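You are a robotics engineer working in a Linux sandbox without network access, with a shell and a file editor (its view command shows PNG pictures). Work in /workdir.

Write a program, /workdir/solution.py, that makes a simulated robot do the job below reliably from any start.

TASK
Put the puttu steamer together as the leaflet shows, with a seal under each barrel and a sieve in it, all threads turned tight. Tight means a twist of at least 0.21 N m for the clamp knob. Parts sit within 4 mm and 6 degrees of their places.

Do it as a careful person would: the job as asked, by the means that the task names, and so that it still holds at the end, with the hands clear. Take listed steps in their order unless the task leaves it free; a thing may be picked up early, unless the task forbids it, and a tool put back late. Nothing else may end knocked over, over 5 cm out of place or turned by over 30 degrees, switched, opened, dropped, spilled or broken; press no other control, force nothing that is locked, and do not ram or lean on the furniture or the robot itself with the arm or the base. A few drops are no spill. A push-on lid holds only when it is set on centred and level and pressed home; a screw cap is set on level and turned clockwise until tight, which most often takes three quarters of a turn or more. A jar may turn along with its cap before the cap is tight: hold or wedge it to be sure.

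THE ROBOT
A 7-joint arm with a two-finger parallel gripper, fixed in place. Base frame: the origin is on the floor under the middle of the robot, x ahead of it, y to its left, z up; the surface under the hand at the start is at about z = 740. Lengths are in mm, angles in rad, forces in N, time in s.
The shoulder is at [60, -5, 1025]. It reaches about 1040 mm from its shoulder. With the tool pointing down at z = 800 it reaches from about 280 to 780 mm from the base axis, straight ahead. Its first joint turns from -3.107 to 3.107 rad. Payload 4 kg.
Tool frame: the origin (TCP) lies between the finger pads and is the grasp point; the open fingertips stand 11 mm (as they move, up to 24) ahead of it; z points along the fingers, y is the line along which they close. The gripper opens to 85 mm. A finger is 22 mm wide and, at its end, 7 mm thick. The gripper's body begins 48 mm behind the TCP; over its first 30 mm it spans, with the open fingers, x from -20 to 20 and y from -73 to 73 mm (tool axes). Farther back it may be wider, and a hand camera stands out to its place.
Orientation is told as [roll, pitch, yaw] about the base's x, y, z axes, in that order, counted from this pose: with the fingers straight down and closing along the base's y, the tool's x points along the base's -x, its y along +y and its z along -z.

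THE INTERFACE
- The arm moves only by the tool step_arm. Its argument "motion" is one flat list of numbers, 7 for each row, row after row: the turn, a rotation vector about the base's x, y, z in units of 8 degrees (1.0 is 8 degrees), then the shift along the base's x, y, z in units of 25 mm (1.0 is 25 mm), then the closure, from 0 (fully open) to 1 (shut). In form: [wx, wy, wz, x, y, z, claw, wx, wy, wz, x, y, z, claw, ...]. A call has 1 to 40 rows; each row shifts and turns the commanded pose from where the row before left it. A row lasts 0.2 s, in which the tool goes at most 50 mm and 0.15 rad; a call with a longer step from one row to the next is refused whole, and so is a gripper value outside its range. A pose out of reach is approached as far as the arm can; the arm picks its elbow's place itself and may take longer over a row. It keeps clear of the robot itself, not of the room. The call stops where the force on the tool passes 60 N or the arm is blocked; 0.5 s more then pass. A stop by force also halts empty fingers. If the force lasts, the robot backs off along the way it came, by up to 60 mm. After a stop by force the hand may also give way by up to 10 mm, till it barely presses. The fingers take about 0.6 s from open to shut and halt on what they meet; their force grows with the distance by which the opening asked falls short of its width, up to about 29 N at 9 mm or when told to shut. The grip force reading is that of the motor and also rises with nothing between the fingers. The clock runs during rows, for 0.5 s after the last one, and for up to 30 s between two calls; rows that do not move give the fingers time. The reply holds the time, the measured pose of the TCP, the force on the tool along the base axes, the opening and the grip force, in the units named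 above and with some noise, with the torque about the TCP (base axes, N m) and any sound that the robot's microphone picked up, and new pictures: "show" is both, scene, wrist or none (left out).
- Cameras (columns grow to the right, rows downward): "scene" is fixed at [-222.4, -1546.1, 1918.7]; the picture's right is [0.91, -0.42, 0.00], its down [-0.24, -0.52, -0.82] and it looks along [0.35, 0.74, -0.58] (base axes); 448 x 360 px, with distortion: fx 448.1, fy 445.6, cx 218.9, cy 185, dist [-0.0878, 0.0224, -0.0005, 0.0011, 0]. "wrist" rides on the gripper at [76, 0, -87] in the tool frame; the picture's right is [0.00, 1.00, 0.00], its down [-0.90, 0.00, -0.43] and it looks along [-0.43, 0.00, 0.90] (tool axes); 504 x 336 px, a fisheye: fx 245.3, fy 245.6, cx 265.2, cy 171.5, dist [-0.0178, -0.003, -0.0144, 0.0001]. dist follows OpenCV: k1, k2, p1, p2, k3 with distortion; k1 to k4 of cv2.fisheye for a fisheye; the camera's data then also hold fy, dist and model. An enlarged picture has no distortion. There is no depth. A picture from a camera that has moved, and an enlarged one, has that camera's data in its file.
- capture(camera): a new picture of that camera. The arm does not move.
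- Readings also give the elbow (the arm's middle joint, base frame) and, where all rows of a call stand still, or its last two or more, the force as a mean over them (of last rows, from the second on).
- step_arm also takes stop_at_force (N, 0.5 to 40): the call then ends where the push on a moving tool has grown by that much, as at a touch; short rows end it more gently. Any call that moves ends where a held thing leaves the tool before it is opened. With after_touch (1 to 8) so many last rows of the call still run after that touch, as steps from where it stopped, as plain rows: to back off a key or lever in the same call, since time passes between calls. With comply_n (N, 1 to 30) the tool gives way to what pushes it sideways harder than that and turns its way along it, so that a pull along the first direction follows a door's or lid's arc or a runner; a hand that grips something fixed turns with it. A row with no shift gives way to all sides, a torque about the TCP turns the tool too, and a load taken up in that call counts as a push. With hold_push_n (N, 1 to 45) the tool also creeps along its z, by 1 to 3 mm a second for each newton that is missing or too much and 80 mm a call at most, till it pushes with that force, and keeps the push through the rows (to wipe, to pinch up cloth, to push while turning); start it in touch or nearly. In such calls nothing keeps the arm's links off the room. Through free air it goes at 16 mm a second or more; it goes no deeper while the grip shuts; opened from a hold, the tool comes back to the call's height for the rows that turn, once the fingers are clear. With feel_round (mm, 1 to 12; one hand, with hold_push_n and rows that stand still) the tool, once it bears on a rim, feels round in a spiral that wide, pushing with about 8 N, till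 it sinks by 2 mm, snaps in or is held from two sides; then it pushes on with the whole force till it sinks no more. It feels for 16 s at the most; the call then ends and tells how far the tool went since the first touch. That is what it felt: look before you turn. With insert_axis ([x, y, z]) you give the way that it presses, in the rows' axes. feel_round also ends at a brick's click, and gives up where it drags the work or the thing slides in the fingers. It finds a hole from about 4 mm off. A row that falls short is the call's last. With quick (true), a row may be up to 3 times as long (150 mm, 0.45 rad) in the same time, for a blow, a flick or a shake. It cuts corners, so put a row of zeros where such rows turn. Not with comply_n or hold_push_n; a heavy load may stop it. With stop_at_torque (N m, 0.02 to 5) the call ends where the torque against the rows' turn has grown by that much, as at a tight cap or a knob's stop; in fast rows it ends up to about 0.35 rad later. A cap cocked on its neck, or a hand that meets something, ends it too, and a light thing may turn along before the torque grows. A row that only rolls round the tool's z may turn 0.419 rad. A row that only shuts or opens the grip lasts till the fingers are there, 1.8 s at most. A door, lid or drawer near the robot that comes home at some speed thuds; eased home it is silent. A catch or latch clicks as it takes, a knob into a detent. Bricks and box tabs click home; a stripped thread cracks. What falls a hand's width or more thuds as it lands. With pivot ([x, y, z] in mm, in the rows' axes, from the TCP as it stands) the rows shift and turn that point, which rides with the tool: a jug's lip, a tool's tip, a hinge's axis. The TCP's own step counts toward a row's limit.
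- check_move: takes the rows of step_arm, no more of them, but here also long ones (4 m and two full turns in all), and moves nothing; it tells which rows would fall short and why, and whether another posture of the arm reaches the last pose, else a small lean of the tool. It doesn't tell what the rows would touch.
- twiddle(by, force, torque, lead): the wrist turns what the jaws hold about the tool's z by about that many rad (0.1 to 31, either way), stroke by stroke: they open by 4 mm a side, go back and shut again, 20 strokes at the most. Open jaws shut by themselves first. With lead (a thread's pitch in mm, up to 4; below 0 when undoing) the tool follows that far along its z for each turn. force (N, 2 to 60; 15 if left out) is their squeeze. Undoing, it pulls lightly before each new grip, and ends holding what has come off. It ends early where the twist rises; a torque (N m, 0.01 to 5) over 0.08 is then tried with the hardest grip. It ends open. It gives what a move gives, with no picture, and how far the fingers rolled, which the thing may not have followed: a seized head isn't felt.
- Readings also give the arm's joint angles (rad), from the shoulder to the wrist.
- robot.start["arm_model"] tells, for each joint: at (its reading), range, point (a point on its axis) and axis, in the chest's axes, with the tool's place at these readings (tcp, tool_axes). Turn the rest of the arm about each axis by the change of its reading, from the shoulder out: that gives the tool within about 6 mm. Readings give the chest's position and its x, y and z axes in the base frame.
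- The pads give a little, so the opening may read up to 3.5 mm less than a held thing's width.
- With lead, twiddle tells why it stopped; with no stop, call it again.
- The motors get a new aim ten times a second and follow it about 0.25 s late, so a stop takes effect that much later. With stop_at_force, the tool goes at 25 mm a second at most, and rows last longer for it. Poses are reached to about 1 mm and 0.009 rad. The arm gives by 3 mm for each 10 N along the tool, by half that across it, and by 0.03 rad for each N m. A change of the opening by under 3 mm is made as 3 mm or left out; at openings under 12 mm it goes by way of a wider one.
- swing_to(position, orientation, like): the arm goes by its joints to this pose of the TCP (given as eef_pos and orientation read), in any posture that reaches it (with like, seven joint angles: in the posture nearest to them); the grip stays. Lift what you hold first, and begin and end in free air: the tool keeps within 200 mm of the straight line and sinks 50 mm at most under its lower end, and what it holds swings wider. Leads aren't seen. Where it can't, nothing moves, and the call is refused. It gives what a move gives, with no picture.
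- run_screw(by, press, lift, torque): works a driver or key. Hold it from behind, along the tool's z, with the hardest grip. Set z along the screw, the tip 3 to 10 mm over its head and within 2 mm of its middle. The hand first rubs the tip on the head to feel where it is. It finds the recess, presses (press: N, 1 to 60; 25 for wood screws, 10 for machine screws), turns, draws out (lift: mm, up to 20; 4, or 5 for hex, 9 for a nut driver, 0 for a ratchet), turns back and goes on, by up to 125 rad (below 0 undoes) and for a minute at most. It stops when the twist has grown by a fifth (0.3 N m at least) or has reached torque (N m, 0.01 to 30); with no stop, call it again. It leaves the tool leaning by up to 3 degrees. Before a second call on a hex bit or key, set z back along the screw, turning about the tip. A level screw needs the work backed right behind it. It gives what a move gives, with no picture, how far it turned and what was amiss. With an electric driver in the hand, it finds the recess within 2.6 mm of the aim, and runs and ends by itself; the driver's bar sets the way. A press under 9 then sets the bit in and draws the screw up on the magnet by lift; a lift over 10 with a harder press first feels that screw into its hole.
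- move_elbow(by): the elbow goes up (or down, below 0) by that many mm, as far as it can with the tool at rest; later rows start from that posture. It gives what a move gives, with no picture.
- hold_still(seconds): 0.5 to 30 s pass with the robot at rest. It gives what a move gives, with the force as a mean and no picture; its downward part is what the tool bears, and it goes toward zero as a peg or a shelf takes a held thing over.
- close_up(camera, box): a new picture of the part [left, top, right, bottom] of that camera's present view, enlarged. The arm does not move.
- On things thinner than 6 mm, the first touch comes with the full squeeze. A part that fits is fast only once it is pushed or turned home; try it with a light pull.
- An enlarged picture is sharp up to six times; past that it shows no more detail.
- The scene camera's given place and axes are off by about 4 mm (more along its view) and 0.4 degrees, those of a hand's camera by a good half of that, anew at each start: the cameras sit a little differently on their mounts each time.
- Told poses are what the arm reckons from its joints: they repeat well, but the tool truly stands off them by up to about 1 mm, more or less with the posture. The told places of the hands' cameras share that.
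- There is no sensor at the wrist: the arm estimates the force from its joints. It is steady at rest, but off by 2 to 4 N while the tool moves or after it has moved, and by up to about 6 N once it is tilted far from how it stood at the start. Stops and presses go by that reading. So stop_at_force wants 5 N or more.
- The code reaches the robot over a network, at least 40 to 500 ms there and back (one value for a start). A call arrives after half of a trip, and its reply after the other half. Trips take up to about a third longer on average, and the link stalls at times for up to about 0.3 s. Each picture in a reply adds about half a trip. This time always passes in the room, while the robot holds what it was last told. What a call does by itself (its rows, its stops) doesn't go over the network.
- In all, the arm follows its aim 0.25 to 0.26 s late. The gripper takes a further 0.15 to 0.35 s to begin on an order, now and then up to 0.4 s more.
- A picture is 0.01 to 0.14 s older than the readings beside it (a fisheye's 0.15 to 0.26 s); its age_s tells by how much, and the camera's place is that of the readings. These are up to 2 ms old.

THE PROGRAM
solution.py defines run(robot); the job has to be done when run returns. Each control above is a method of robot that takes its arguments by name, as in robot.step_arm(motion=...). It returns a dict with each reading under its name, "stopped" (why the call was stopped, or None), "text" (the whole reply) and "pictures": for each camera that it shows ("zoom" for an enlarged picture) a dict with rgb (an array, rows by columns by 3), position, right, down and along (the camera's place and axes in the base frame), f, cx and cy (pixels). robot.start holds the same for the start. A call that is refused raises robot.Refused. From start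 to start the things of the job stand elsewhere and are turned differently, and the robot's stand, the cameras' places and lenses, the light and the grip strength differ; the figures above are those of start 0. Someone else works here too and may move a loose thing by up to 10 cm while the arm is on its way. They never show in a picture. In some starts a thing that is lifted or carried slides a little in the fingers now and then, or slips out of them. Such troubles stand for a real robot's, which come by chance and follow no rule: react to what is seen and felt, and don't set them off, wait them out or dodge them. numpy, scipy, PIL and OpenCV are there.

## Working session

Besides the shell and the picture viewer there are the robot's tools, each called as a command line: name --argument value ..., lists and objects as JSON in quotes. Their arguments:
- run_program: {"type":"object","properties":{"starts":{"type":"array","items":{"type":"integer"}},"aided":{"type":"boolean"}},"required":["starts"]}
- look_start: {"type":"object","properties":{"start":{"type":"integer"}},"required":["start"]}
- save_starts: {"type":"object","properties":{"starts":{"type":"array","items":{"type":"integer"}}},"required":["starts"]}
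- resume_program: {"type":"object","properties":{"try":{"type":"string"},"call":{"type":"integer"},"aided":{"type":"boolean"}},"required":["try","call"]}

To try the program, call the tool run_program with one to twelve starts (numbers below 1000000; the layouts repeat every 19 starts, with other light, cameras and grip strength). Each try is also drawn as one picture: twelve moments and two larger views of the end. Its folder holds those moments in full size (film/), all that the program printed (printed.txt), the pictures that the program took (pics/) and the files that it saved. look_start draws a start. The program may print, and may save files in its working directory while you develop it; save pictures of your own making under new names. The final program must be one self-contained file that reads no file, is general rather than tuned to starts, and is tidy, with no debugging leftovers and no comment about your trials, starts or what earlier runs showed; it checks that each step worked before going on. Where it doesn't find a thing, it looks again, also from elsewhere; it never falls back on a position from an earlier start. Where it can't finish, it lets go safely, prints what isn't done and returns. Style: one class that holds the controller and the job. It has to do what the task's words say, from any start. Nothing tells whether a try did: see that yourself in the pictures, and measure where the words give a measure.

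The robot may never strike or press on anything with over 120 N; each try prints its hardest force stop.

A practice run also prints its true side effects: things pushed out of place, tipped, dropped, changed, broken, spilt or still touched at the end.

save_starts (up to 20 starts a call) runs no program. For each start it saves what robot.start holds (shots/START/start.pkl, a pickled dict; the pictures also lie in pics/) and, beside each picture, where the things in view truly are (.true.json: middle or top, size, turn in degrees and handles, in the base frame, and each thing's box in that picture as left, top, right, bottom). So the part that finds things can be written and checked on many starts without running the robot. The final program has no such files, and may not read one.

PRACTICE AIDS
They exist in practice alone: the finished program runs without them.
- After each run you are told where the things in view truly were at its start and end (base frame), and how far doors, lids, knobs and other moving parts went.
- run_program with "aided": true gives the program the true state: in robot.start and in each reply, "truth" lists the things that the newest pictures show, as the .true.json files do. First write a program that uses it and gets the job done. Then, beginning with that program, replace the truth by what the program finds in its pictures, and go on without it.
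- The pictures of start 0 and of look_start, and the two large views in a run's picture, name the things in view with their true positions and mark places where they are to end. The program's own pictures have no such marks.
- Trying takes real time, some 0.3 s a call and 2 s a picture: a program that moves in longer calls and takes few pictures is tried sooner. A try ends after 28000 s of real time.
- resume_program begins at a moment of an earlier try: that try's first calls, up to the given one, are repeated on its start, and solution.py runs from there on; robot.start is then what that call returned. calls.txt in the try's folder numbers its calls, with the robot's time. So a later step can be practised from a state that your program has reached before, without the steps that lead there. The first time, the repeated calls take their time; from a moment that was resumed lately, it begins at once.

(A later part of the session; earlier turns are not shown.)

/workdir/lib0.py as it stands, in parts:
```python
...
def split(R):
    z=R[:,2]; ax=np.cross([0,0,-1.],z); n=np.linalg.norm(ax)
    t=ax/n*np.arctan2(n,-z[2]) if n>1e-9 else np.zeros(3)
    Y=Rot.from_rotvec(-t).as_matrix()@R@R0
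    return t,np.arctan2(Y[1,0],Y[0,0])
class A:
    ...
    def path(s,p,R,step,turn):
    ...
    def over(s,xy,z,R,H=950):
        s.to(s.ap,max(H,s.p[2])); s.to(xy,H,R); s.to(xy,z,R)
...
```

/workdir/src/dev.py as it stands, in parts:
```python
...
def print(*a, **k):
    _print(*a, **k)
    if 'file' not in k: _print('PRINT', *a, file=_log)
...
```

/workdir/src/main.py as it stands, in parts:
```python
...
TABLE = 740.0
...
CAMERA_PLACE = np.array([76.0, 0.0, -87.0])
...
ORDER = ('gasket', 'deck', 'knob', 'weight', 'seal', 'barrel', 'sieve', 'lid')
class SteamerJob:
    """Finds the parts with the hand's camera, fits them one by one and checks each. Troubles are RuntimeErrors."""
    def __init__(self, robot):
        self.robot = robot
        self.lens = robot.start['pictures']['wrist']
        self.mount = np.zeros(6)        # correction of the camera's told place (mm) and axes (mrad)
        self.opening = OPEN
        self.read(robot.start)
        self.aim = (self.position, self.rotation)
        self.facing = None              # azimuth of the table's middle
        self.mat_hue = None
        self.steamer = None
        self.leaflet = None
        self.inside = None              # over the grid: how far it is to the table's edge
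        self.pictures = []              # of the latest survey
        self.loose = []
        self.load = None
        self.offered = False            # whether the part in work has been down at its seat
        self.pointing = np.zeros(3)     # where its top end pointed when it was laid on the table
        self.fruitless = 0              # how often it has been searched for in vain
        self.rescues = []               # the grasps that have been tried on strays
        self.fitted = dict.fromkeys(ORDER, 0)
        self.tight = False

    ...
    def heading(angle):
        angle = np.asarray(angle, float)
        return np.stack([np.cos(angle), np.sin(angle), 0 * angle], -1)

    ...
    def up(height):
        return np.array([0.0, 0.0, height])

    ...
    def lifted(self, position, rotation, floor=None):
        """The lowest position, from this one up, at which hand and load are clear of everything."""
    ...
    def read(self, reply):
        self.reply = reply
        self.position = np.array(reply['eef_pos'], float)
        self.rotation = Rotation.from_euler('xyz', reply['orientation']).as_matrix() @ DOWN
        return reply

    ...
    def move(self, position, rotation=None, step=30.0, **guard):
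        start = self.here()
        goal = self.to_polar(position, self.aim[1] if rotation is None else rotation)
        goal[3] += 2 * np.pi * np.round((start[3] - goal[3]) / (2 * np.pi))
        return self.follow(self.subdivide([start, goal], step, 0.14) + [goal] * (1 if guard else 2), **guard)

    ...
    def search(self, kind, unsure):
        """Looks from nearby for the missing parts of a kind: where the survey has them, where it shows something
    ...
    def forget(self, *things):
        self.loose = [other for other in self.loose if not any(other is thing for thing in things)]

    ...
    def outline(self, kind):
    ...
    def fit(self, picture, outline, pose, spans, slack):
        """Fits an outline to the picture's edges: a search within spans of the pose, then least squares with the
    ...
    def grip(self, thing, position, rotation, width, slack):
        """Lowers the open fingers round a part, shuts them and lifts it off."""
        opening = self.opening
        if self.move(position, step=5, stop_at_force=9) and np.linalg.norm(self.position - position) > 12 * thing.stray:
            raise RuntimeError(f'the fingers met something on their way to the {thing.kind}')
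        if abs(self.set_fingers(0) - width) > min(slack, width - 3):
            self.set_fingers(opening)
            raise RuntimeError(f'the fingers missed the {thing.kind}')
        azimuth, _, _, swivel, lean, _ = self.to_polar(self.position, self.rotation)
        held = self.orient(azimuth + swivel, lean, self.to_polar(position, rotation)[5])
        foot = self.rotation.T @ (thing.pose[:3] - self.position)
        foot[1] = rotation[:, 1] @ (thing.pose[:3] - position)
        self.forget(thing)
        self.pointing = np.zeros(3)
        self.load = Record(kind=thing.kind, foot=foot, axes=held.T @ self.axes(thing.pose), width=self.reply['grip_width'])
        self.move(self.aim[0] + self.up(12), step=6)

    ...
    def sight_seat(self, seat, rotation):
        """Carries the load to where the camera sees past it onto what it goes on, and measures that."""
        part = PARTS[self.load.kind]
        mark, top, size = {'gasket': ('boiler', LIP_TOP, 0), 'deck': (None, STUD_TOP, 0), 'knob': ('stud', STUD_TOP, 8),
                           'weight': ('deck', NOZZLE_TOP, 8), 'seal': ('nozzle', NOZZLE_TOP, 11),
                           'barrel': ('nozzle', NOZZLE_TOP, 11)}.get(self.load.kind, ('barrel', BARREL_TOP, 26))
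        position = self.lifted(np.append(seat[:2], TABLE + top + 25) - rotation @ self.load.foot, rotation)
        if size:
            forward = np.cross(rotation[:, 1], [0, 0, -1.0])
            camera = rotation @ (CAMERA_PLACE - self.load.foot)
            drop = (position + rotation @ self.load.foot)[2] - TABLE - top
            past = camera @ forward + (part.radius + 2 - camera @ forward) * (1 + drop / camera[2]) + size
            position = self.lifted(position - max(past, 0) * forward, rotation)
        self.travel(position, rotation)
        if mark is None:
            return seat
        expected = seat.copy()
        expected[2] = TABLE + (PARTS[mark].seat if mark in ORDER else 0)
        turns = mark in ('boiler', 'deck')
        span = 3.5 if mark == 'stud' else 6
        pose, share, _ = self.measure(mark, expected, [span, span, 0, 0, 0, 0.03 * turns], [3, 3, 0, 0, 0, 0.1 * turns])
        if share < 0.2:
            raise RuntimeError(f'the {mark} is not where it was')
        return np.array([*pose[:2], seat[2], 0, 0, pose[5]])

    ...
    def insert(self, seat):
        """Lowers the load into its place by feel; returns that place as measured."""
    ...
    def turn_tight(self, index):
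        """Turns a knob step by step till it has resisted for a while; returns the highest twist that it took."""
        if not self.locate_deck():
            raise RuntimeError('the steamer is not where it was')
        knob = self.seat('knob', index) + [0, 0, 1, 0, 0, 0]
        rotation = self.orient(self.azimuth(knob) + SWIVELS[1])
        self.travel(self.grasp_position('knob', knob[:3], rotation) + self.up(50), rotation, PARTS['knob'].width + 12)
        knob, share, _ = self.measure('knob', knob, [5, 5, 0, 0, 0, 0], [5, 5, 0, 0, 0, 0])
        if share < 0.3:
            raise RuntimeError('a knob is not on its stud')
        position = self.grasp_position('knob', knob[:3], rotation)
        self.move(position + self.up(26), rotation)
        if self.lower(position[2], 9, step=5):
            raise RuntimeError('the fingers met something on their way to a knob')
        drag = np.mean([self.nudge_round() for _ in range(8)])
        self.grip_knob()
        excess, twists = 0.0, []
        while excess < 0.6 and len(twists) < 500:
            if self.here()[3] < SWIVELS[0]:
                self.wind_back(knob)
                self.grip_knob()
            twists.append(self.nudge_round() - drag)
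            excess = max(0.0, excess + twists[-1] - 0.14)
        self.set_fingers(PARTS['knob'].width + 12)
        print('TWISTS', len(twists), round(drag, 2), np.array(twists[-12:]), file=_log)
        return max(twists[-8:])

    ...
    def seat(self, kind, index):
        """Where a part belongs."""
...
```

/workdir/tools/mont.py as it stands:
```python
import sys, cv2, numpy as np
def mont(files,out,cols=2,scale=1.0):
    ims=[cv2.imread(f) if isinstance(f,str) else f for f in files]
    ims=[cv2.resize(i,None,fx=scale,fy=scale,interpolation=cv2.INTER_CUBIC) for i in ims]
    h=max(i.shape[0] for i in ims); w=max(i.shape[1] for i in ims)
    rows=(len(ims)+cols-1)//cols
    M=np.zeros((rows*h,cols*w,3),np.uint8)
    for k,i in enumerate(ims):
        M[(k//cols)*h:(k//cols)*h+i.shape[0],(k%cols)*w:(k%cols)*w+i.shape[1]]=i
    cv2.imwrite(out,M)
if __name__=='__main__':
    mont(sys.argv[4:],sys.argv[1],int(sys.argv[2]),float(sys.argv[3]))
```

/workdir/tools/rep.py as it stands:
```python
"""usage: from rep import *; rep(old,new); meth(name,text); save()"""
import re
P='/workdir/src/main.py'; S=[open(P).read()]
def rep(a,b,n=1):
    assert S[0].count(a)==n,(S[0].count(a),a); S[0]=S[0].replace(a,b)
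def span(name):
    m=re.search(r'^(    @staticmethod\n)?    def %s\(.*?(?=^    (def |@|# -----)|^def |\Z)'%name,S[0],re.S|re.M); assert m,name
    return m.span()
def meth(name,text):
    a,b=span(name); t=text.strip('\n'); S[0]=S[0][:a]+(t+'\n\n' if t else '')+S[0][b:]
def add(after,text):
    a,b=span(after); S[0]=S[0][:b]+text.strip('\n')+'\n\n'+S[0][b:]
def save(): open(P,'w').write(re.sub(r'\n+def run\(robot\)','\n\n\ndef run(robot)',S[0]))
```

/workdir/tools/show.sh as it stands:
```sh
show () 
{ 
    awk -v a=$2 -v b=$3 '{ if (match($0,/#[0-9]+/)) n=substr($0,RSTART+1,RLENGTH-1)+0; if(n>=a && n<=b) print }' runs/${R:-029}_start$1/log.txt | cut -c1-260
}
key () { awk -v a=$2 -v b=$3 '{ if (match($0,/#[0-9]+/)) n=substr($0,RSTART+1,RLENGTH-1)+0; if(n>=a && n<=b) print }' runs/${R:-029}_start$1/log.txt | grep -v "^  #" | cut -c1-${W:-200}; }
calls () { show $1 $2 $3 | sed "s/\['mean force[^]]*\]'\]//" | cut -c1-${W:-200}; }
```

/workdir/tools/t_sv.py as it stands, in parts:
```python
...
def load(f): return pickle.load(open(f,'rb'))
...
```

```bash
cd /workdir; cat runs/041_start26/knob.txt | cut -c1-170; grep -i "crack\|sound\|heard" runs/041_start26/log.txt | head -5 | cut -c1-250
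```

```text
KNOB 0 yaw None free [-0.14 -0.12  0.02  0.05  0.09  0.09] still [0.09 0.09 0.09 0.09 0.09 0.09]
grip 45.2 29.2 [0.03 0.28 0.22 0.11 0.14 0.36]
0 T 0.65 w 29.2 F [2.3, 3.4, 3.8] still [0.62] yaw None j7 1.934 []
1 T 0.7 w 29.6 F [-2.4, 0.2, 2.4] still [0.48] yaw None j7 1.848 []
2 T 0.56 w 30.0 F [-2.7, 0.2, 2.2] still [0.44] yaw None j7 1.761 []
3 T 0.43 w 29.6 F [-4.7, 2.0, 2.3] still [0.23] yaw None j7 1.67 []
4 T 0.39 w 29.6 F [-2.4, 2.7, 2.2] still [0.18] yaw None j7 1.583 []
5 T 0.43 w 29.6 F [-3.9, 3.2, 2.4] still [0.31] yaw None j7 1.496 []
6 T 0.68 w 29.6 F [-2.1, 4.4, 1.7] still [0.43] yaw None j7 1.412 []
7 T 0.56 w 29.6 F [-1.9, 2.4, 0.2] still [0.24] yaw None j7 1.328 []
8 T 0.51 w 30.0 F [-0.9, 5.1, 1.4] still [0.48] yaw None j7 1.255 []
9 T 0.57 w 30.0 F [-4.1, 2.9, 1.6] still [0.52] yaw None j7 1.164 []
10 T 0.34 w 29.6 F [-5.8, 1.8, 1.9] still [0.31] yaw None j7 1.072 []
11 T 0.3 w 29.2 F [-5.1, 3.2, 1.8] still [0.04] yaw None j7 1.016 []
12 T 0.67 w 29.2 F [-2.0, 3.3, 0.1] still [0.32] yaw None j7 0.939 []
13 T 0.61 w 29.6 F [-1.5, 4.7, 0.6] still [0.62] yaw None j7 0.859 []
14 T 0.54 w 29.6 F [-0.4, 3.6, 1.3] still [0.41] yaw None j7 0.768 []
15 T 0.52 w 30.0 F [-2.5, 4.8, 0.2] still [0.16] yaw None j7 0.688 []
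16 T 0.51 w 30.0 F [-2.3, 4.4, 3.7] still [0.17] yaw None j7 0.606 []
17 T 0.5 w 29.6 F [0.9, 4.4, 0.1] still [0.19] yaw None j7 0.527 []
18 T 0.31 w 29.6 F [0.7, 5.3, 1.3] still [0.27] yaw None j7 0.447 []
19 T 0.83 w 29.2 F [-0.4, 2.0, 0.4] still [0.61] yaw None j7 0.37 []
open [0.22 0.21 0.21 0.21 0.21 0.21] yaw None
KNOB 1 yaw 84.0 free [-0.07  0.   -0.1  -0.12 -0.03  0.  ] still [0.01 0.01 0.01 0.   0.01 0.01]
grip 45.0 29.6 [0.   0.04 0.05 0.07 0.08 0.06]
0 T 0.47 w 30.0 F [-1.1, -1.5, 0.6] still [0.32] yaw 82.0 j7 1.609 []
1 T 0.39 w 30.0 F [-0.2, 0.7, 0.6] still [0.27] yaw 81.0 j7 1.522 []
2 T 0.45 w 29.6 F [-3.4, -0.5, 0.3] still [0.27] yaw 81.0 j7 1.433 []
3 T 0.31 w 29.2 F [-0.5, -0.1, 0.4] still [0.18] yaw 81.0 j7 1.349 []
4 T 0.61 w 29.2 F [0.4, 0.7, 1.9] still [0.43] yaw 81.0 j7 1.271 []
5 T 0.7 w 29.2 F [-3.2, 1.0, 3.1] still [0.48] yaw 77.0 j7 1.192 []
6 T 0.55 w 29.2 F [-3.6, -1.5, -0.8] still [0.65] yaw 72.0 j7 1.11 []
7 T 0.54 w 29.6 F [-5.1, -0.6, 0.0] still [0.45] yaw 70.0 j7 1.021 []
8 T 0.58 w 29.6 F [-2.8, -2.4, 2.5] still [0.47] yaw 69.0 j7 0.941 []
9 T 0.66 w 30.0 F [-1.0, -3.0, 2.0] still [0.25] yaw 69.0 j7 0.848 []
10 T 0.43 w 30.0 F [-1.7, -1.9, -0.2] still [-0.01] yaw 69.0 j7 0.764 []
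11 T 0.53 w 29.6 F [0.8, -3.1, 1.3] still [0.29] yaw 68.0 j7 0.689 []
12 T 0.43 w 29.6 F [-0.4, -2.0, 1.2] still [0.04] yaw 68.0 j7 0.606 []
13 T 0.28 w 29.2 F [-1.9, -4.4, 0.8] still [0.25] yaw None j7 0.524 []
14 T 0.64 w 29.2 F [-2.1, -5.4, 0.8] still [0.61] yaw None j7 0.445 []
15 T 0.6 w 29.2 F [-0.5, -5.4, 2.2] still [0.3] yaw None j7 0.361 []
16 T 0.08 w 28.5 F [0.8, -4.6, 1.4] still [-0.01] yaw None j7 0.269 []
17 T 0.27 w 28.1 F [-1.2, -5.6, 1.3] still [0.15] yaw None j7 0.185 []
18 T 0.17 w 26.9 F [-1.5, -4.9, 1.0] still [-0.02] yaw None j7 0.106 []
```

```bash
cd /workdir; cat > tools/t_tw.py <<'E'
import glob,re,numpy as np,sys
np.set_printoptions(precision=2,suppress=True,linewidth=220)
worst=0
for r in sorted(glob.glob(sys.argv[1])):
    L=open(r+'/log.txt').read().split('\n'); out=[]
    for i,l in enumerate(L):
        if l.startswith('TWISTS'):
            n,drag=int(l.split()[1]),float(l.split()[2]); T=[]; k=i-2; prev=None
            rows=[]
            while not L[k].startswith('FIT'):
                m=re.search(r'rows(\d+) .* T(\S+) w(\S+) j7 (\S+)',L[k])
                if m: rows.append(tuple(map(float,m.groups())))
                k-=1
            rows=rows[::-1]
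            T=[b[1]-drag for a,b in zip(rows,rows[1:]) if b[0]==1 and b[2]<32 and a[2]<32]
            e=0; E=[]
            for t in T: e=max(0,e+t*abs(t)-0.02); E.append(e)
            first=next((k+1 for k,e in enumerate(E) if e>0.35),None)
            out.append(f'{len(T)}/{n}:{E[-1]:.2f}'+(f'@{first}' if first and first<len(T) else ''))
            if len(T)>25: worst=max(worst,max(E[:-12]))
    if out: print(r[5:],' '.join(out))
print('worst free-running excess',worst)
E
python3 tools/t_tw.py 'runs/0[23]*'
```

```text
024_start10 48/48:0.32 45/45:0.46 43/43:0.36 4/4:0.40 4/4:0.37 2/2:0.82@1
024_start17 49/49:0.26 44/44:0.42 43/43:0.31 6/6:0.26 3/3:0.39 7/7:0.40
024_start2 48/48:0.44 40/40:0.29 43/43:0.43 4/4:0.38@2 3/3:0.45 3/3:0.47
024_start4 49/49:0.29 41/41:0.28 44/44:0.59 5/5:0.31 3/3:0.56 3/3:0.68
027_start0 51/51:0.25 45/45:0.37 50/50:0.49 4/4:0.48@3 3/3:0.39 5/5:0.33
027_start1 48/48:0.53 45/45:0.38 44/44:0.39 6/6:0.36 3/3:0.48 3/3:0.34
027_start11 48/48:0.26 42/42:0.34 44/44:0.36 6/6:0.30 6/6:0.48 6/6:0.38
027_start12 51/51:0.32 41/41:0.31 44/44:0.44 4/4:0.35 7/7:0.32 3/3:0.43
027_start13 51/51:0.32 43/43:0.37 45/45:0.25 7/7:0.36 12/12:0.29 13/13:0.39
027_start3 72/72:0.35 46/46:0.27 45/45:0.26 9/9:0.34 3/3:0.32 7/7:0.26
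027_start5 57/57:0.50@56 41/41:0.54@39 44/44:0.44 3/3:0.31 9/9:0.35 10/10:0.43
027_start6 50/50:0.45 41/41:0.28 44/44:0.42 5/5:0.68@4 4/4:0.31 2/2:0.87
027_start7 48/48:0.32 42/42:0.37 45/45:0.57 3/3:0.44 3/3:0.33 4/4:0.48
027_start9 51/51:0.27 42/42:0.45 45/45:0.43 5/5:0.29 4/4:0.30 5/5:0.34
029_start0 46/46:0.30 39/39:0.23 41/41:0.38 9/9:0.28 6/6:0.31 6/6:0.50
029_start13 60/60:0.34 46/46:0.41 44/44:0.40 9/9:0.33 3/3:0.36 15/15:0.45@14
029_start14 54/54:0.35 42/42:0.29 44/44:0.30 6/6:0.30 5/5:0.36 7/7:0.37
029_start15 48/48:0.32 42/42:0.32 43/43:0.40 2/2:0.39 4/4:0.42 2/2:0.41
029_start16 48/48:0.29 43/43:0.31 44/44:0.34 2/2:0.47 3/3:0.50 3/3:0.44
029_start18 52/52:0.43 23/23:0.29 39/39:0.27 3/3:0.59@2 21/21:0.59 5/5:0.46
029_start2 49/49:0.28 41/41:0.35 44/44:0.39 2/2:0.43 3/3:0.31 3/3:0.50
029_start4 49/49:0.29 41/41:0.54@40 43/43:0.37 3/3:0.31 5/5:0.65 4/4:0.36
029_start6 48/48:0.41 43/43:0.54 43/43:0.38 3/3:0.37 2/2:0.53 2/2:0.40
029_start8 48/48:0.58 41/41:0.44 44/44:0.42 4/4:0.38 5/5:0.31 2/2:0.68
029_start9 51/51:0.46 40/40:0.55 44/44:0.30 3/3:0.48 8/8:0.43 3/3:0.40Traceback (most recent call last):
  File "/workdir/tools/t_tw.py", line 5, in <module>
    L=open(r+'/log.txt').read().split('\n'); out=[]
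      ~~~~^^^^^^^^^^^^^^
FileNotFoundError: [Errno 2] No such file or directory: 'runs/030_start5/log.txt'
```

View /workdir/runs/039_start28/film.png

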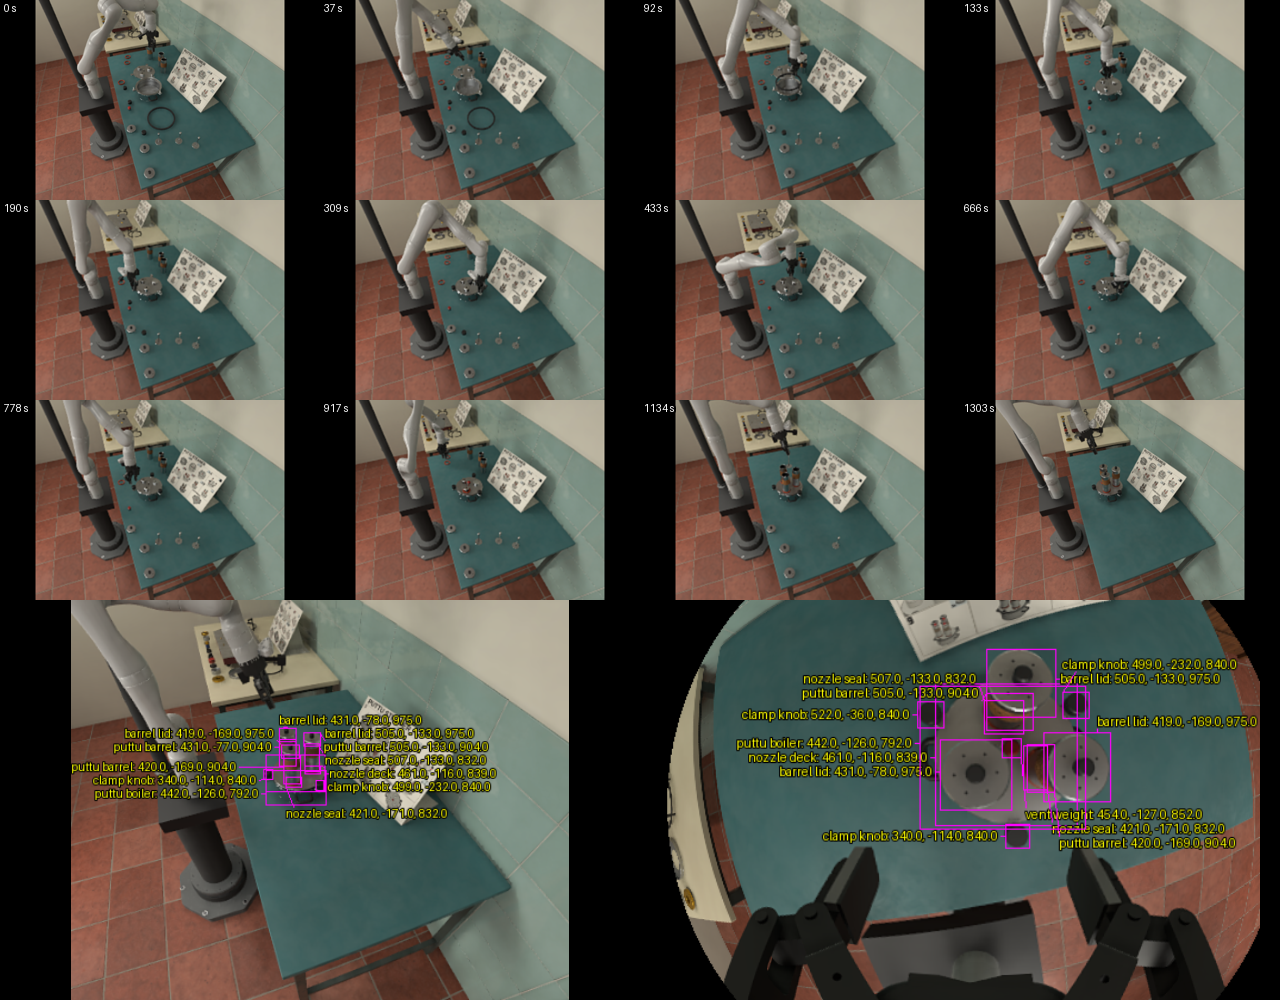

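```bash
cd /workdir; python3 tools/t_tw.py 'runs/03[89]*'; grep "locate_deck\|TWISTS\|measure_boiler\|INSTALL.*knob" runs/039_start28/log.txt | cut -c1-150; for s in 19 20 21 22 25 26 27 31 32; do grep "locate_deck" runs/039_start$s/log.txt | awk '{print}' | python3 -c "
import sys,re
a=[float(re.findall(r'\[([^\]]*)\]',l)[2].split()[2]) for l in sys.stdin]; print($s, round(sum(a),1), a)"; done
```

```text
038_start23 48/48:0.31 33/33:0.24 42/42:0.30 6/6:0.43 10/10:0.45 3/3:0.41
038_start24 49/49:0.30 37/37:0.25 41/41:0.36 7/7:0.41 8/8:0.37 4/4:0.50
038_start29 48/48:0.33 42/42:0.37 44/44:0.51 3/3:0.41 3/3:0.32 3/3:0.46
038_start30 52/52:0.30 39/39:0.26 43/43:0.29 3/3:0.40 4/4:0.44 5/5:0.39
039_start19 47/47:0.36 42/42:0.32 43/43:0.49 5/5:0.35 3/3:0.40 2/2:0.46
039_start20 53/53:0.31 43/43:0.38 45/45:0.27 8/8:0.34 10/10:0.27 4/4:0.30
039_start21 55/55:0.38 41/41:0.41 50/50:0.31 4/4:0.31 6/6:0.38 10/10:0.33
039_start22 47/47:0.35 38/38:0.21 42/42:0.32 11/11:0.32 10/10:0.34 4/4:0.33
039_start25 48/48:0.37 42/42:0.29 44/44:0.43 6/6:0.40 6/6:0.55 3/3:0.34
039_start26 47/47:0.52 40/40:0.41 43/43:0.31 3/3:0.42 2/2:0.45 2/2:1.07@1
039_start27 52/52:0.32 44/44:0.35 44/44:0.55 3/3:0.61 2/2:0.35 1/1:0.54
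039_start28 52/52:0.38 40/40:0.30 43/43:0.48 3/3:0.38 4/4:0.76 3/3:0.31
039_start31 48/48:0.43 41/41:0.50@40 45/45:0.44 5/5:0.35 3/3:0.58 3/3:0.43
039_start32 48/48:0.39 44/44:0.39 44/44:0.58 3/3:0.44@2 3/3:0.32 2/2:0.54
worst free-running excess 0.21189999999999995
FIT 008_measure_boiler_boiler #42 share 0.69 at [ 449.96 -120.01  740.  ] d [-1.29  1.24  0.  ] [ 0.    0.   -1.61] 
FIT 013_measure_boiler_boiler #61 share 0.40 at [ 450.73 -120.3   740.  ] d [ 0.76 -0.29  0.  ] [ 0.    0.   -0.19] 
FIT 016_locate_deck_deck #81 share 0.80 at [ 450.52 -120.1   825.51] d [-0.21  0.21  1.51] [-0.04 -0.58 -0.17] err [ 1.39 -0.36  1.51]
INSTALL #133 t267.0 ('knob',)
INSTALL #189 t402.8 ('knob',)
INSTALL #241 t532.8 ('knob',)
FIT 029_locate_deck_deck #247 share 0.83 at [ 450.68 -119.74  825.47] d [0.16 0.36 1.47] [ 0.06 -0.54  0.21] err [0.5  0.02 1.47]
TWISTS 52 0.13 [-0.04  0.02  0.12  0.14  0.14  0.16  0.28  0.24  0.06  0.14  0.38  0.44]
FIT 031_locate_deck_deck #329 share 0.82 at [ 452.44 -119.66  825.58] d [1.76 0.08 1.58] [-0.01 -0.86 -1.08] err [ 1.49 -0.03  1.58]
TWISTS 40 0.1 [0.17 0.09 0.06 0.08 0.13 0.22 0.25 0.03 0.2  0.27 0.33 0.33]
FIT 033_locate_deck_deck #393 share 0.82 at [ 452.64 -119.78  825.43] d [ 0.2  -0.12  1.43] [ 0.01 -0.62  0.12] err [ 0.66 -0.13  1.43]
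TWISTS 43 0.1 [ 0.05  0.06  0.05 -0.05  0.01 -0.04 -0.05  0.09  0.19  0.18  0.48  0.51]
FIT 035_locate_deck_deck #466 share 0.79 at [ 453.22 -119.97  825.3 ] d [ 0.58 -0.19  1.3 ] [ 0.05 -0.55 -0.55] err [ 1.35 -0.39  1.3 ]
TWISTS 3 0.13 [0.26 0.35 0.5 ]
FIT 037_locate_deck_deck #487 share 0.81 at [ 453.41 -127.34  825.19] d [ 0.19 -7.38  1.19] [-0.05 -0.66 -4.36] err [ 1.4  -0.34  1.19]
TWISTS 4 0.09 [0.17 0.34 0.5  0.67]
FIT 039_locate_deck_deck #509 share 0.82 at [ 453.75 -127.17  825.33] d [0.34 0.17 1.33] [-0.05 -0.61 -0.7 ] err [ 0.88 -0.27  1.33]
TWISTS 3 0.17 [0.41 0.36 0.26]
FIT 041_locate_deck_deck #530 share 0.82 at [ 453.81 -127.15  825.37] d [0.06 0.02 1.37] [ 0.   -0.58 -0.27] err [ 0.99 -0.29  1.37]
19 -2.4 [-0.09, 0.22, -0.36, -0.62, 0.1, -1.11, -0.36, 0.03, -0.16, -0.0]
20 -0.8 [0.05, 0.08, 0.3, -0.42, -0.38, -0.02, -0.19, 0.01, -0.25, 0.07]
21 -1.7 [-0.05, 0.19, 0.04, -0.85, -0.0, -0.07, -0.55, -0.01, -0.46, 0.1]
22 -0.8 [-0.0, -0.38, 0.22, -0.12, -0.17, -0.28, 0.14, -0.18, 0.01, 0.02, -0.06]
25 -2.1 [-0.44, 0.02, -0.26, -0.17, -0.71, -0.41, -0.07, -0.05]
26 -1.4 [0.06, 0.25, 0.14, -0.53, -0.03, -0.72, -0.41, -0.21]
27 -2.5 [-0.03, 0.03, -1.14, -0.19, -0.19, -0.19, -0.17, -0.62]
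31 -2.7 [-0.03, -0.25, -1.25, 0.18, -0.49, -0.48, -0.14, -0.31, 0.03, -0.04, 0.11]
32 -0.6 [-0.03, 0.4, -0.65, -0.47, -0.04, -0.07, -0.13, 0.11, 0.01, -0.58, 0.8]
```

```bash
cd /workdir; python3 - <<'E'
import sys; sys.path.insert(0,'/workdir/tools')
from rep import *
rep("while excess < 0.6 and","while excess < 0.35 and")
rep("excess = max(0.0, excess + twists[-1] - 0.14)","excess = max(0.0, excess + twists[-1] * abs(twists[-1]) - 0.02)")
rep("""        opening = self.opening
        if self.move(position, step=5""","""        opening = self.opening
        self.forget(thing)
        if self.move(position, step=5""")
rep("""        self.forget(thing)
        self.pointing = np.zeros(3)
""","""        self.pointing = np.zeros(3)
""")
save()
E
sed -n 725,775p runs/039_start31/log.txt | grep -v "^  #\|ELBOW" | cut -c1-200; grep -h "sight_seat" runs/03[89]*/log.txt | awk '{split($2,a,"_"); print a[4], $5}' | sort | awk '{c[$1]++; if(c[$1]<=6) s[$1]=s[$1]" "$2} END{for(k in c) print k,c[k],s[k]}'
```

```text
INSERT #684 t1267.7 ('barrel', np.float64(95.8), array([ 0.61, -0.64]))
FIT 066_sits_barrel #689 share 0.79 at [ 416.75 -441.26  836.6 ] d [0.75 0.08 0.  ] [0. 0. 0.] err [1.75 0.74 0.1 ]
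INSTALL #689 t1275.2 ('barrel',)
PLAN_GRASP #689 t1275.2 ('barrel', 834, array([3.14, 0.6 ]), 0)
FIT 067_pick_barrel #692 share 0.94 at [ 877.19 -172.22  740.  ] d [ 0.94 -0.97  0.  ] [0. 0. 0.] err [ 0.19  1.78 -0.5 ]
PLAN_PLACING #696 t1290.4 [3.14 0.6 ]
FIT 068_sight_seat_nozzle #698 share 0.12 at [ 399.7  -354.43  740.  ] d [ 3.53 -3.57  0.  ] [0. 0. 0.] 
PRINT the nozzle is not where it was
HELD #699 barrel [-0.08  0.53  0.42] tilt 11
SET_DOWN #703 t1313.7 [ -0.43 395.19 891.36   3.14   0.6    0.  ]
DETECT #728 t1355.8 (None, array([ 379.96, -401.69,  740.  ,    0.  ,    0.  ,    2.31]), [], [('lid', 56, -496), ('lid', -59, -551), ('lid', 11, -726), ('sie', -24, -631), ('sie', 174, -839), ('sie',
SUSPECTS #728 t1355.8 [array([ 446.25, -173.75,  740.  ]), array([ 418.75, -238.75,  740.  ]), array([ 513.75, -153.75,  740.  ])]
barrel 84  0.57 0.61 0.66 0.69 0.70 0.71
stud 42  0.46 0.46 0.50 0.54 0.54 0.54
deck 14  0.42 0.42 0.45 0.47 0.47 0.48
nozzle 85  0.12 0.67 0.67 0.67 0.67 0.67
boiler 14  0.29 0.37 0.38 0.38 0.38 0.39
```

```bash
cd /workdir; python3 tools/mont.py v/a.png 3 1 runs/039_start31/fits/06[48]*.jpg runs/039_start31/fits/07[12]*.jpg $(grep -l "sight_seat_boiler.*share 0.29" runs/03[89]*/log.txt | sed 's/log.txt/fits\/*sight_seat_boiler.jpg/'); . tools/show.sh; R=039; W=200; calls 31 692 704;  grep -h "sight_seat_boiler\|measure_boiler" runs/03[89]*/log.txt | cut -c1-120 | sort -k5 | head -8
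```

```text
FIT 067_pick_barrel #692 share 0.94 at [ 877.19 -172.22  740.  ] d [ 0.94 -0.97  0.  ] [0. 0. 0.] err [ 0.19  1.78 -0.5 ]
  #693 t1284.2 rows3  p[870.7, -171.3, 910.4] F[-0.3, -0.7, -2.5] T-0.06 w70.6 j7 -0.176 e[397, -115, 1249] 
  #694 t1287.0 rows10 {'stop_at_force': 9} p[870.4, -171.5, 870.0] F[-0.5, -1.3, -2.4] T0.1 w70.6 j7 -0.195 e[405, -117, 1235] 
  #695 t1288.9 rows1  p[870.5, -171.5, 870.5] F[-0.6, -1.1, -0.9] T0.08 w51.5 j7 -0.195 e[405, -117, 1235] 
  #696 t1290.4 rows4  p[870.2, -171.0, 881.0] F[-0.2, -1.2, -4.1] T-0.19 w51.5 j7 -0.188 e[403, -116, 1239] 
PLAN_PLACING #696 t1290.4 [3.14 0.6 ]
  #697 t1299.3 rows40  p[362.9, -316.2, 1009.5] F[-0.5, -0.3, -3.3] T0.0 w51.5 j7 -0.016 e[59, -10, 1445] 
FIT 068_sight_seat_nozzle #698 share 0.12 at [ 399.7  -354.43  740.  ] d [ 3.53 -3.57  0.  ] [0. 0. 0.] 
PRINT the nozzle is not where it was
  #699 t1304.2 rows16  p[430.5, -171.8, 914.5] F[-1.1, -1.7, -3.8] T0.05 w51.5 j7 -0.25 e[124, -60, 1436] 
HELD #699 barrel [-0.08  0.53  0.42] tilt 11
  #700 t1306.6 rows7  p[430.6, -171.6, 900.2] F[-0.4, -3.0, -3.5] T0.17 w51.5 j7 -0.379 e[147, -27, 1436] 
  #701 t1310.8 rows17 {'stop_at_force': 6} p[431.3, -172.3, 870.7] F[-1.0, -0.2, -0.9] T-0.05 w51.5 j7 -0.393 e[194, -28, 1423] ['stopped in row 17: the force on the tool changed by as much as was ask
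  #702 t1312.0 rows1  p[431.3, -172.3, 870.7] F[-1.0, -0.4, -1.3] T-0.03 w65.9 j7 -0.393 e[194, -28, 1423] 
  #703 t1313.7 rows5  p[418.4, -166.1, 891.4] F[-0.8, -0.1, -3.2] T-0.01 w65.9 j7 -0.394 e[154, -21, 1434] 
SET_DOWN #703 t1313.7 [ -0.43 395.19 891.36   3.14   0.6    0.  ]
  #704 t1315.0 rows1  p[418.4, -166.1, 891.3] F[-0.8, -0.3, -3.4] T0.0 w74.1 j7 -0.394 e[154, -21, 1434] 
FIT 012_sight_seat_boiler #85 share 0.29 at [ 550.42 -120.72  740.  ] d [0.87 0.63 0.  ] [0.   0.   0.07] 
FIT 013_measure_boiler_boiler #69 share 0.34 at [ 450.63 -121.16  740.  ] d [ 0.19 -0.15  0.  ] [ 0.    0.   -0.08] 
FIT 013_measure_boiler_boiler #61 share 0.36 at [ 303.8  -403.67  740.  ] d [ 0.55 -0.8   0.  ] [0.   0.   0.03] 
FIT 010_sight_seat_boiler #47 share 0.37 at [ 304.81 -403.98  740.  ] d [ 1.57 -1.1   0.  ] [0.   0.   0.21] 
FIT 010_sight_seat_boiler #45 share 0.38 at [ 375.11 -401.2   740.  ] d [0.22 2.23 0.  ] [ 0.    0.   -0.49] 
FIT 010_sight_seat_boiler #47 share 0.38 at [ 451.1  -119.75  740.  ] d [2.34 0.52 0.  ] [0.   0.   0.11] 
FIT 010_sight_seat_boiler #55 share 0.38 at [ 451.48 -119.84  740.  ] d [1.03 1.17 0.  ] [0.   0.   0.24] 
FIT 013_measure_boiler_boiler #57 share 0.39 at [ 449.31 -119.94  740.  ] d [0.55 0.33 0.  ] [0.   0.   0.14] 
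```

View /workdir/v/a.png

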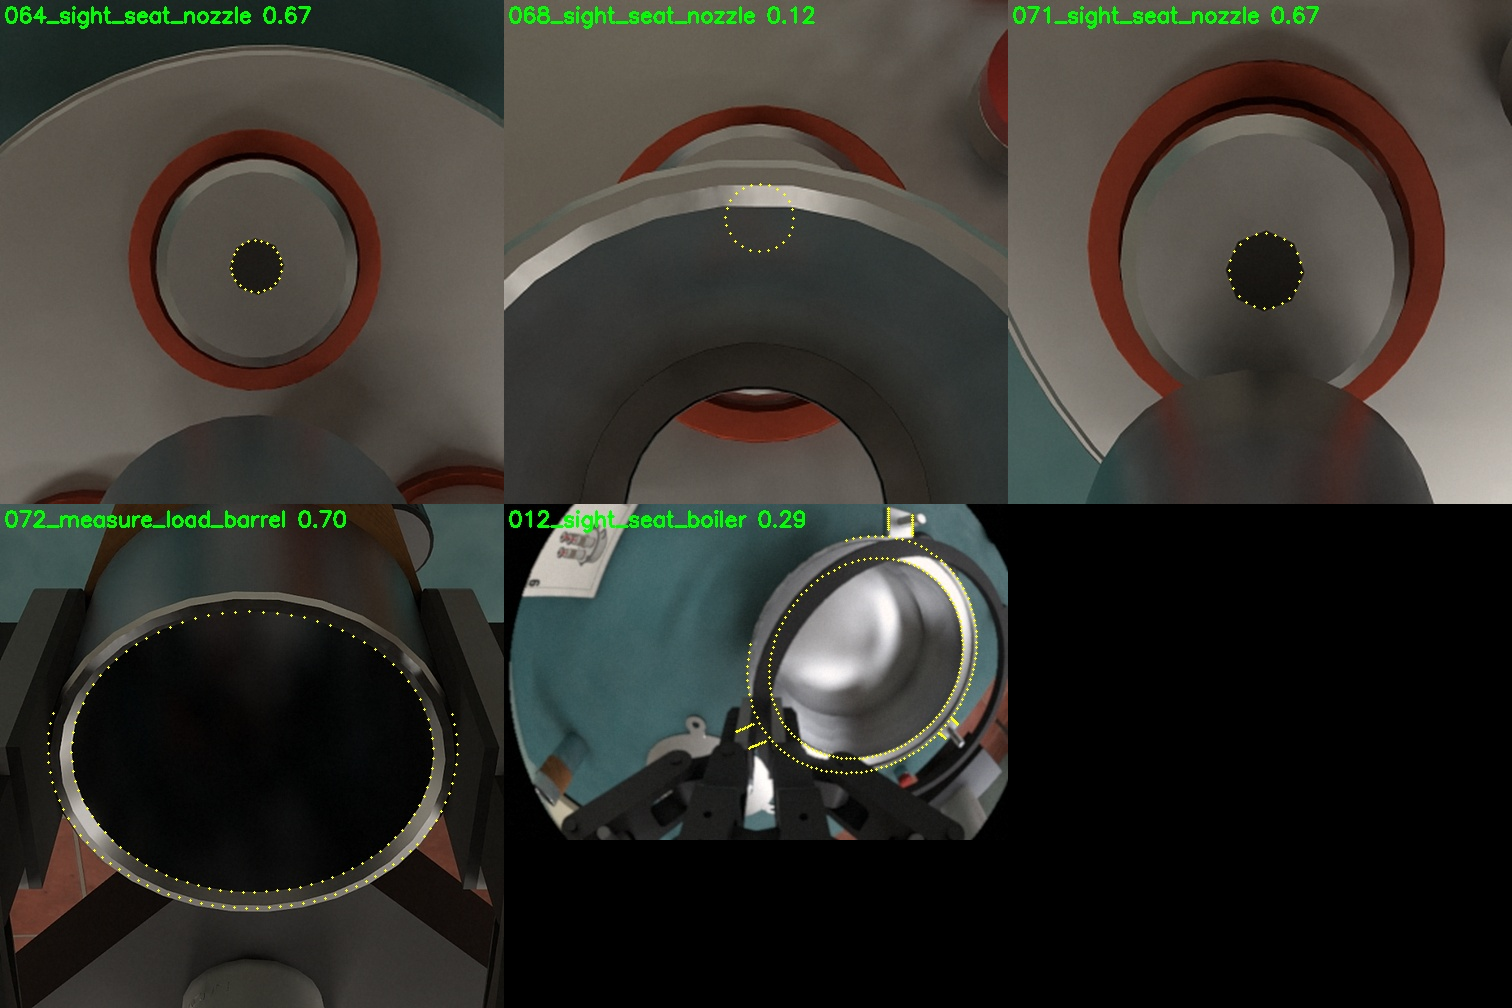

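```bash
cd /workdir; python3 - <<'E'
import sys; sys.path.insert(0,'/workdir/tools')
from rep import *
rep("""        position = self.lifted(np.append(seat[:2], TABLE + top + 25) - rotation @ self.load.foot, rotation)
        if size:
            forward = np.cross(rotation[:, 1], [0, 0, -1.0])
            camera = rotation @ (CAMERA_PLACE - self.load.foot)
            drop = (position + rotation @ self.load.foot)[2] - TABLE - top
            past = camera @ forward + (part.radius + 2 - camera @ forward) * (1 + drop / camera[2]) + size
            position = self.lifted(position - max(past, 0) * forward, rotation)
""","""        over = position = self.lifted(np.append(seat[:2], TABLE + top + 25) - rotation @ self.load.foot, rotation)
        forward, camera = np.cross(rotation[:, 1], [0, 0, -1.0]), rotation @ (CAMERA_PLACE - self.load.foot)
        for _ in range(2 if size else 0):
            depth = (position + rotation @ CAMERA_PLACE)[2] - TABLE - top
            hidden = max(camera @ forward + (radius + 2 - camera @ forward) * depth / (camera[2] - height)
                         for radius, *heights in part.body for height in heights)
            position = self.lifted(over - max(hidden + size, 0) * forward + self.up(position[2] - over[2]), rotation)
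""")
save()
E
cat > tools/t_false.py <<'E'
import sys,glob,pickle,numpy as np
sys.path[:0]=['/workdir/src','/workdir/tools']
from main import *
np.set_printoptions(precision=2,suppress=True,linewidth=200)
rng=np.random.default_rng(0)
for pat in sys.argv[2:]:
    T=[];F=[]
    for f in sorted(glob.glob(sys.argv[1]+'/fits/*'+pat+'.pkl')):
        try: d=pickle.load(open(f,'rb'))
        except Exception: continue
        T.append(d['share'])
        if len(F)<60:
            j=SteamerJob.__new__(SteamerJob); j.mount=d['mount']; j.fitted=dict.fromkeys(ORDER,0)
            a=rng.uniform(0,6.3); p=d['pose'].copy(); p[:3]+=rng.uniform(18,60)*j.heading(a)
            F.append(j.fit(d['pic'],j.outline(d['kind']),p,d['spans'],d['slack'])[1])
    print(pat,len(T),'true',np.sort(T)[:10],'false',np.sort(F)[-6:])
E
python3 tools/t_false.py 'runs/03[4-9]*' measure_boiler_boiler sight_seat_boiler sight_seat_deck pick_deck pick_gasket pick_seal pick_knob pick_weight pick_barrel pick_sieve pick_lid sits_gasket sits_knob sits_weight sits_barrel sits_sieve sits_lid turn_tight_knob
```

```text
measure_boiler_boiler 123 true [0.32 0.34 0.34 0.34 0.34 0.34 0.34 0.35 0.35 0.35] false [0.17 0.18 0.18 0.19 0.19 0.2 ]
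sight_seat_boiler 48 true [0.29 0.34 0.35 0.36 0.37 0.37 0.37 0.38 0.38 0.38] false [0.18 0.18 0.19 0.19 0.19 0.2 ]
sight_seat_deck 27 true [0.42 0.42 0.43 0.43 0.44 0.45 0.47 0.47 0.47 0.47] false [0.14 0.14 0.14 0.15 0.16 0.17]
pick_deck 55 true [0.08 0.14 0.16 0.48 0.51 0.53 0.53 0.54 0.54 0.55] false [0.15 0.16 0.18 0.21 0.26 0.34]
pick_gasket 62 true [0.05 0.07 0.16 0.17 0.17 0.19 0.2  0.22 0.23 0.49] false [0.15 0.15 0.16 0.18 0.21 0.25]
pick_seal 87 true [0.12 0.69 0.77 0.79 0.8  0.8  0.81 0.81 0.81 0.82] false [0.21 0.21 0.22 0.24 0.25 0.32]
pick_knob 183 true [0.   0.   0.08 0.08 0.08 0.08 0.08 0.09 0.09 0.09] false [0.28 0.29 0.29 0.35 0.5  0.51]
pick_weight 41 true [0.86 0.86 0.88 0.89 0.89 0.91 0.91 0.91 0.91 0.91] false [0.21 0.22 0.23 0.32 0.32 0.33]
pick_barrel 91 true [0.61 0.7  0.7  0.72 0.73 0.77 0.77 0.77 0.77 0.78] false [0.33 0.33 0.34 0.38 0.4  0.55]
pick_sieve 77 true [0.66 0.72 0.76 0.78 0.78 0.79 0.79 0.79 0.8  0.8 ] false [0.24 0.25 0.25 0.26 0.3  0.33]
pick_lid 76 true [0.08 0.08 0.55 0.57 0.61 0.63 0.65 0.67 0.67 0.67] false [0.22 0.24 0.24 0.26 0.29 0.69]
sits_gasket 48 true [0.4  0.42 0.45 0.46 0.48 0.49 0.5  0.5  0.5  0.5 ] false [0.15 0.15 0.19 0.19 0.2  0.2 ]
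sits_knob 120 true [0.29 0.36 0.71 0.72 0.72 0.73 0.73 0.75 0.75 0.75] false [0.36 0.37 0.38 0.4  0.41 0.46]
sits_weight 27 true [0.86 0.89 0.92 0.92 0.92 0.93 0.93 0.93 0.93 0.95] false [0.17 0.18 0.19 0.19 0.25 0.4 ]
sits_barrel 73 true [0.56 0.56 0.57 0.65 0.67 0.71 0.72 0.74 0.75 0.75] false [0.37 0.38 0.38 0.38 0.41 0.44]
sits_sieve 67 true [0.32 0.33 0.33 0.35 0.35 0.35 0.35 0.35 0.35 0.35] false [0.31 0.35 0.36 0.4  0.42 0.43]
sits_lid 63 true [0.62 0.64 0.66 0.66 0.67 0.68 0.68 0.69 0.69 0.69] false [0.26 0.26 0.28 0.29 0.38 0.41]
turn_tight_knob 84 true [0.6  0.61 0.61 0.63 0.63 0.64 0.65 0.65 0.66 0.67] false [0.32 0.33 0.33 0.34 0.38 0.48]
```

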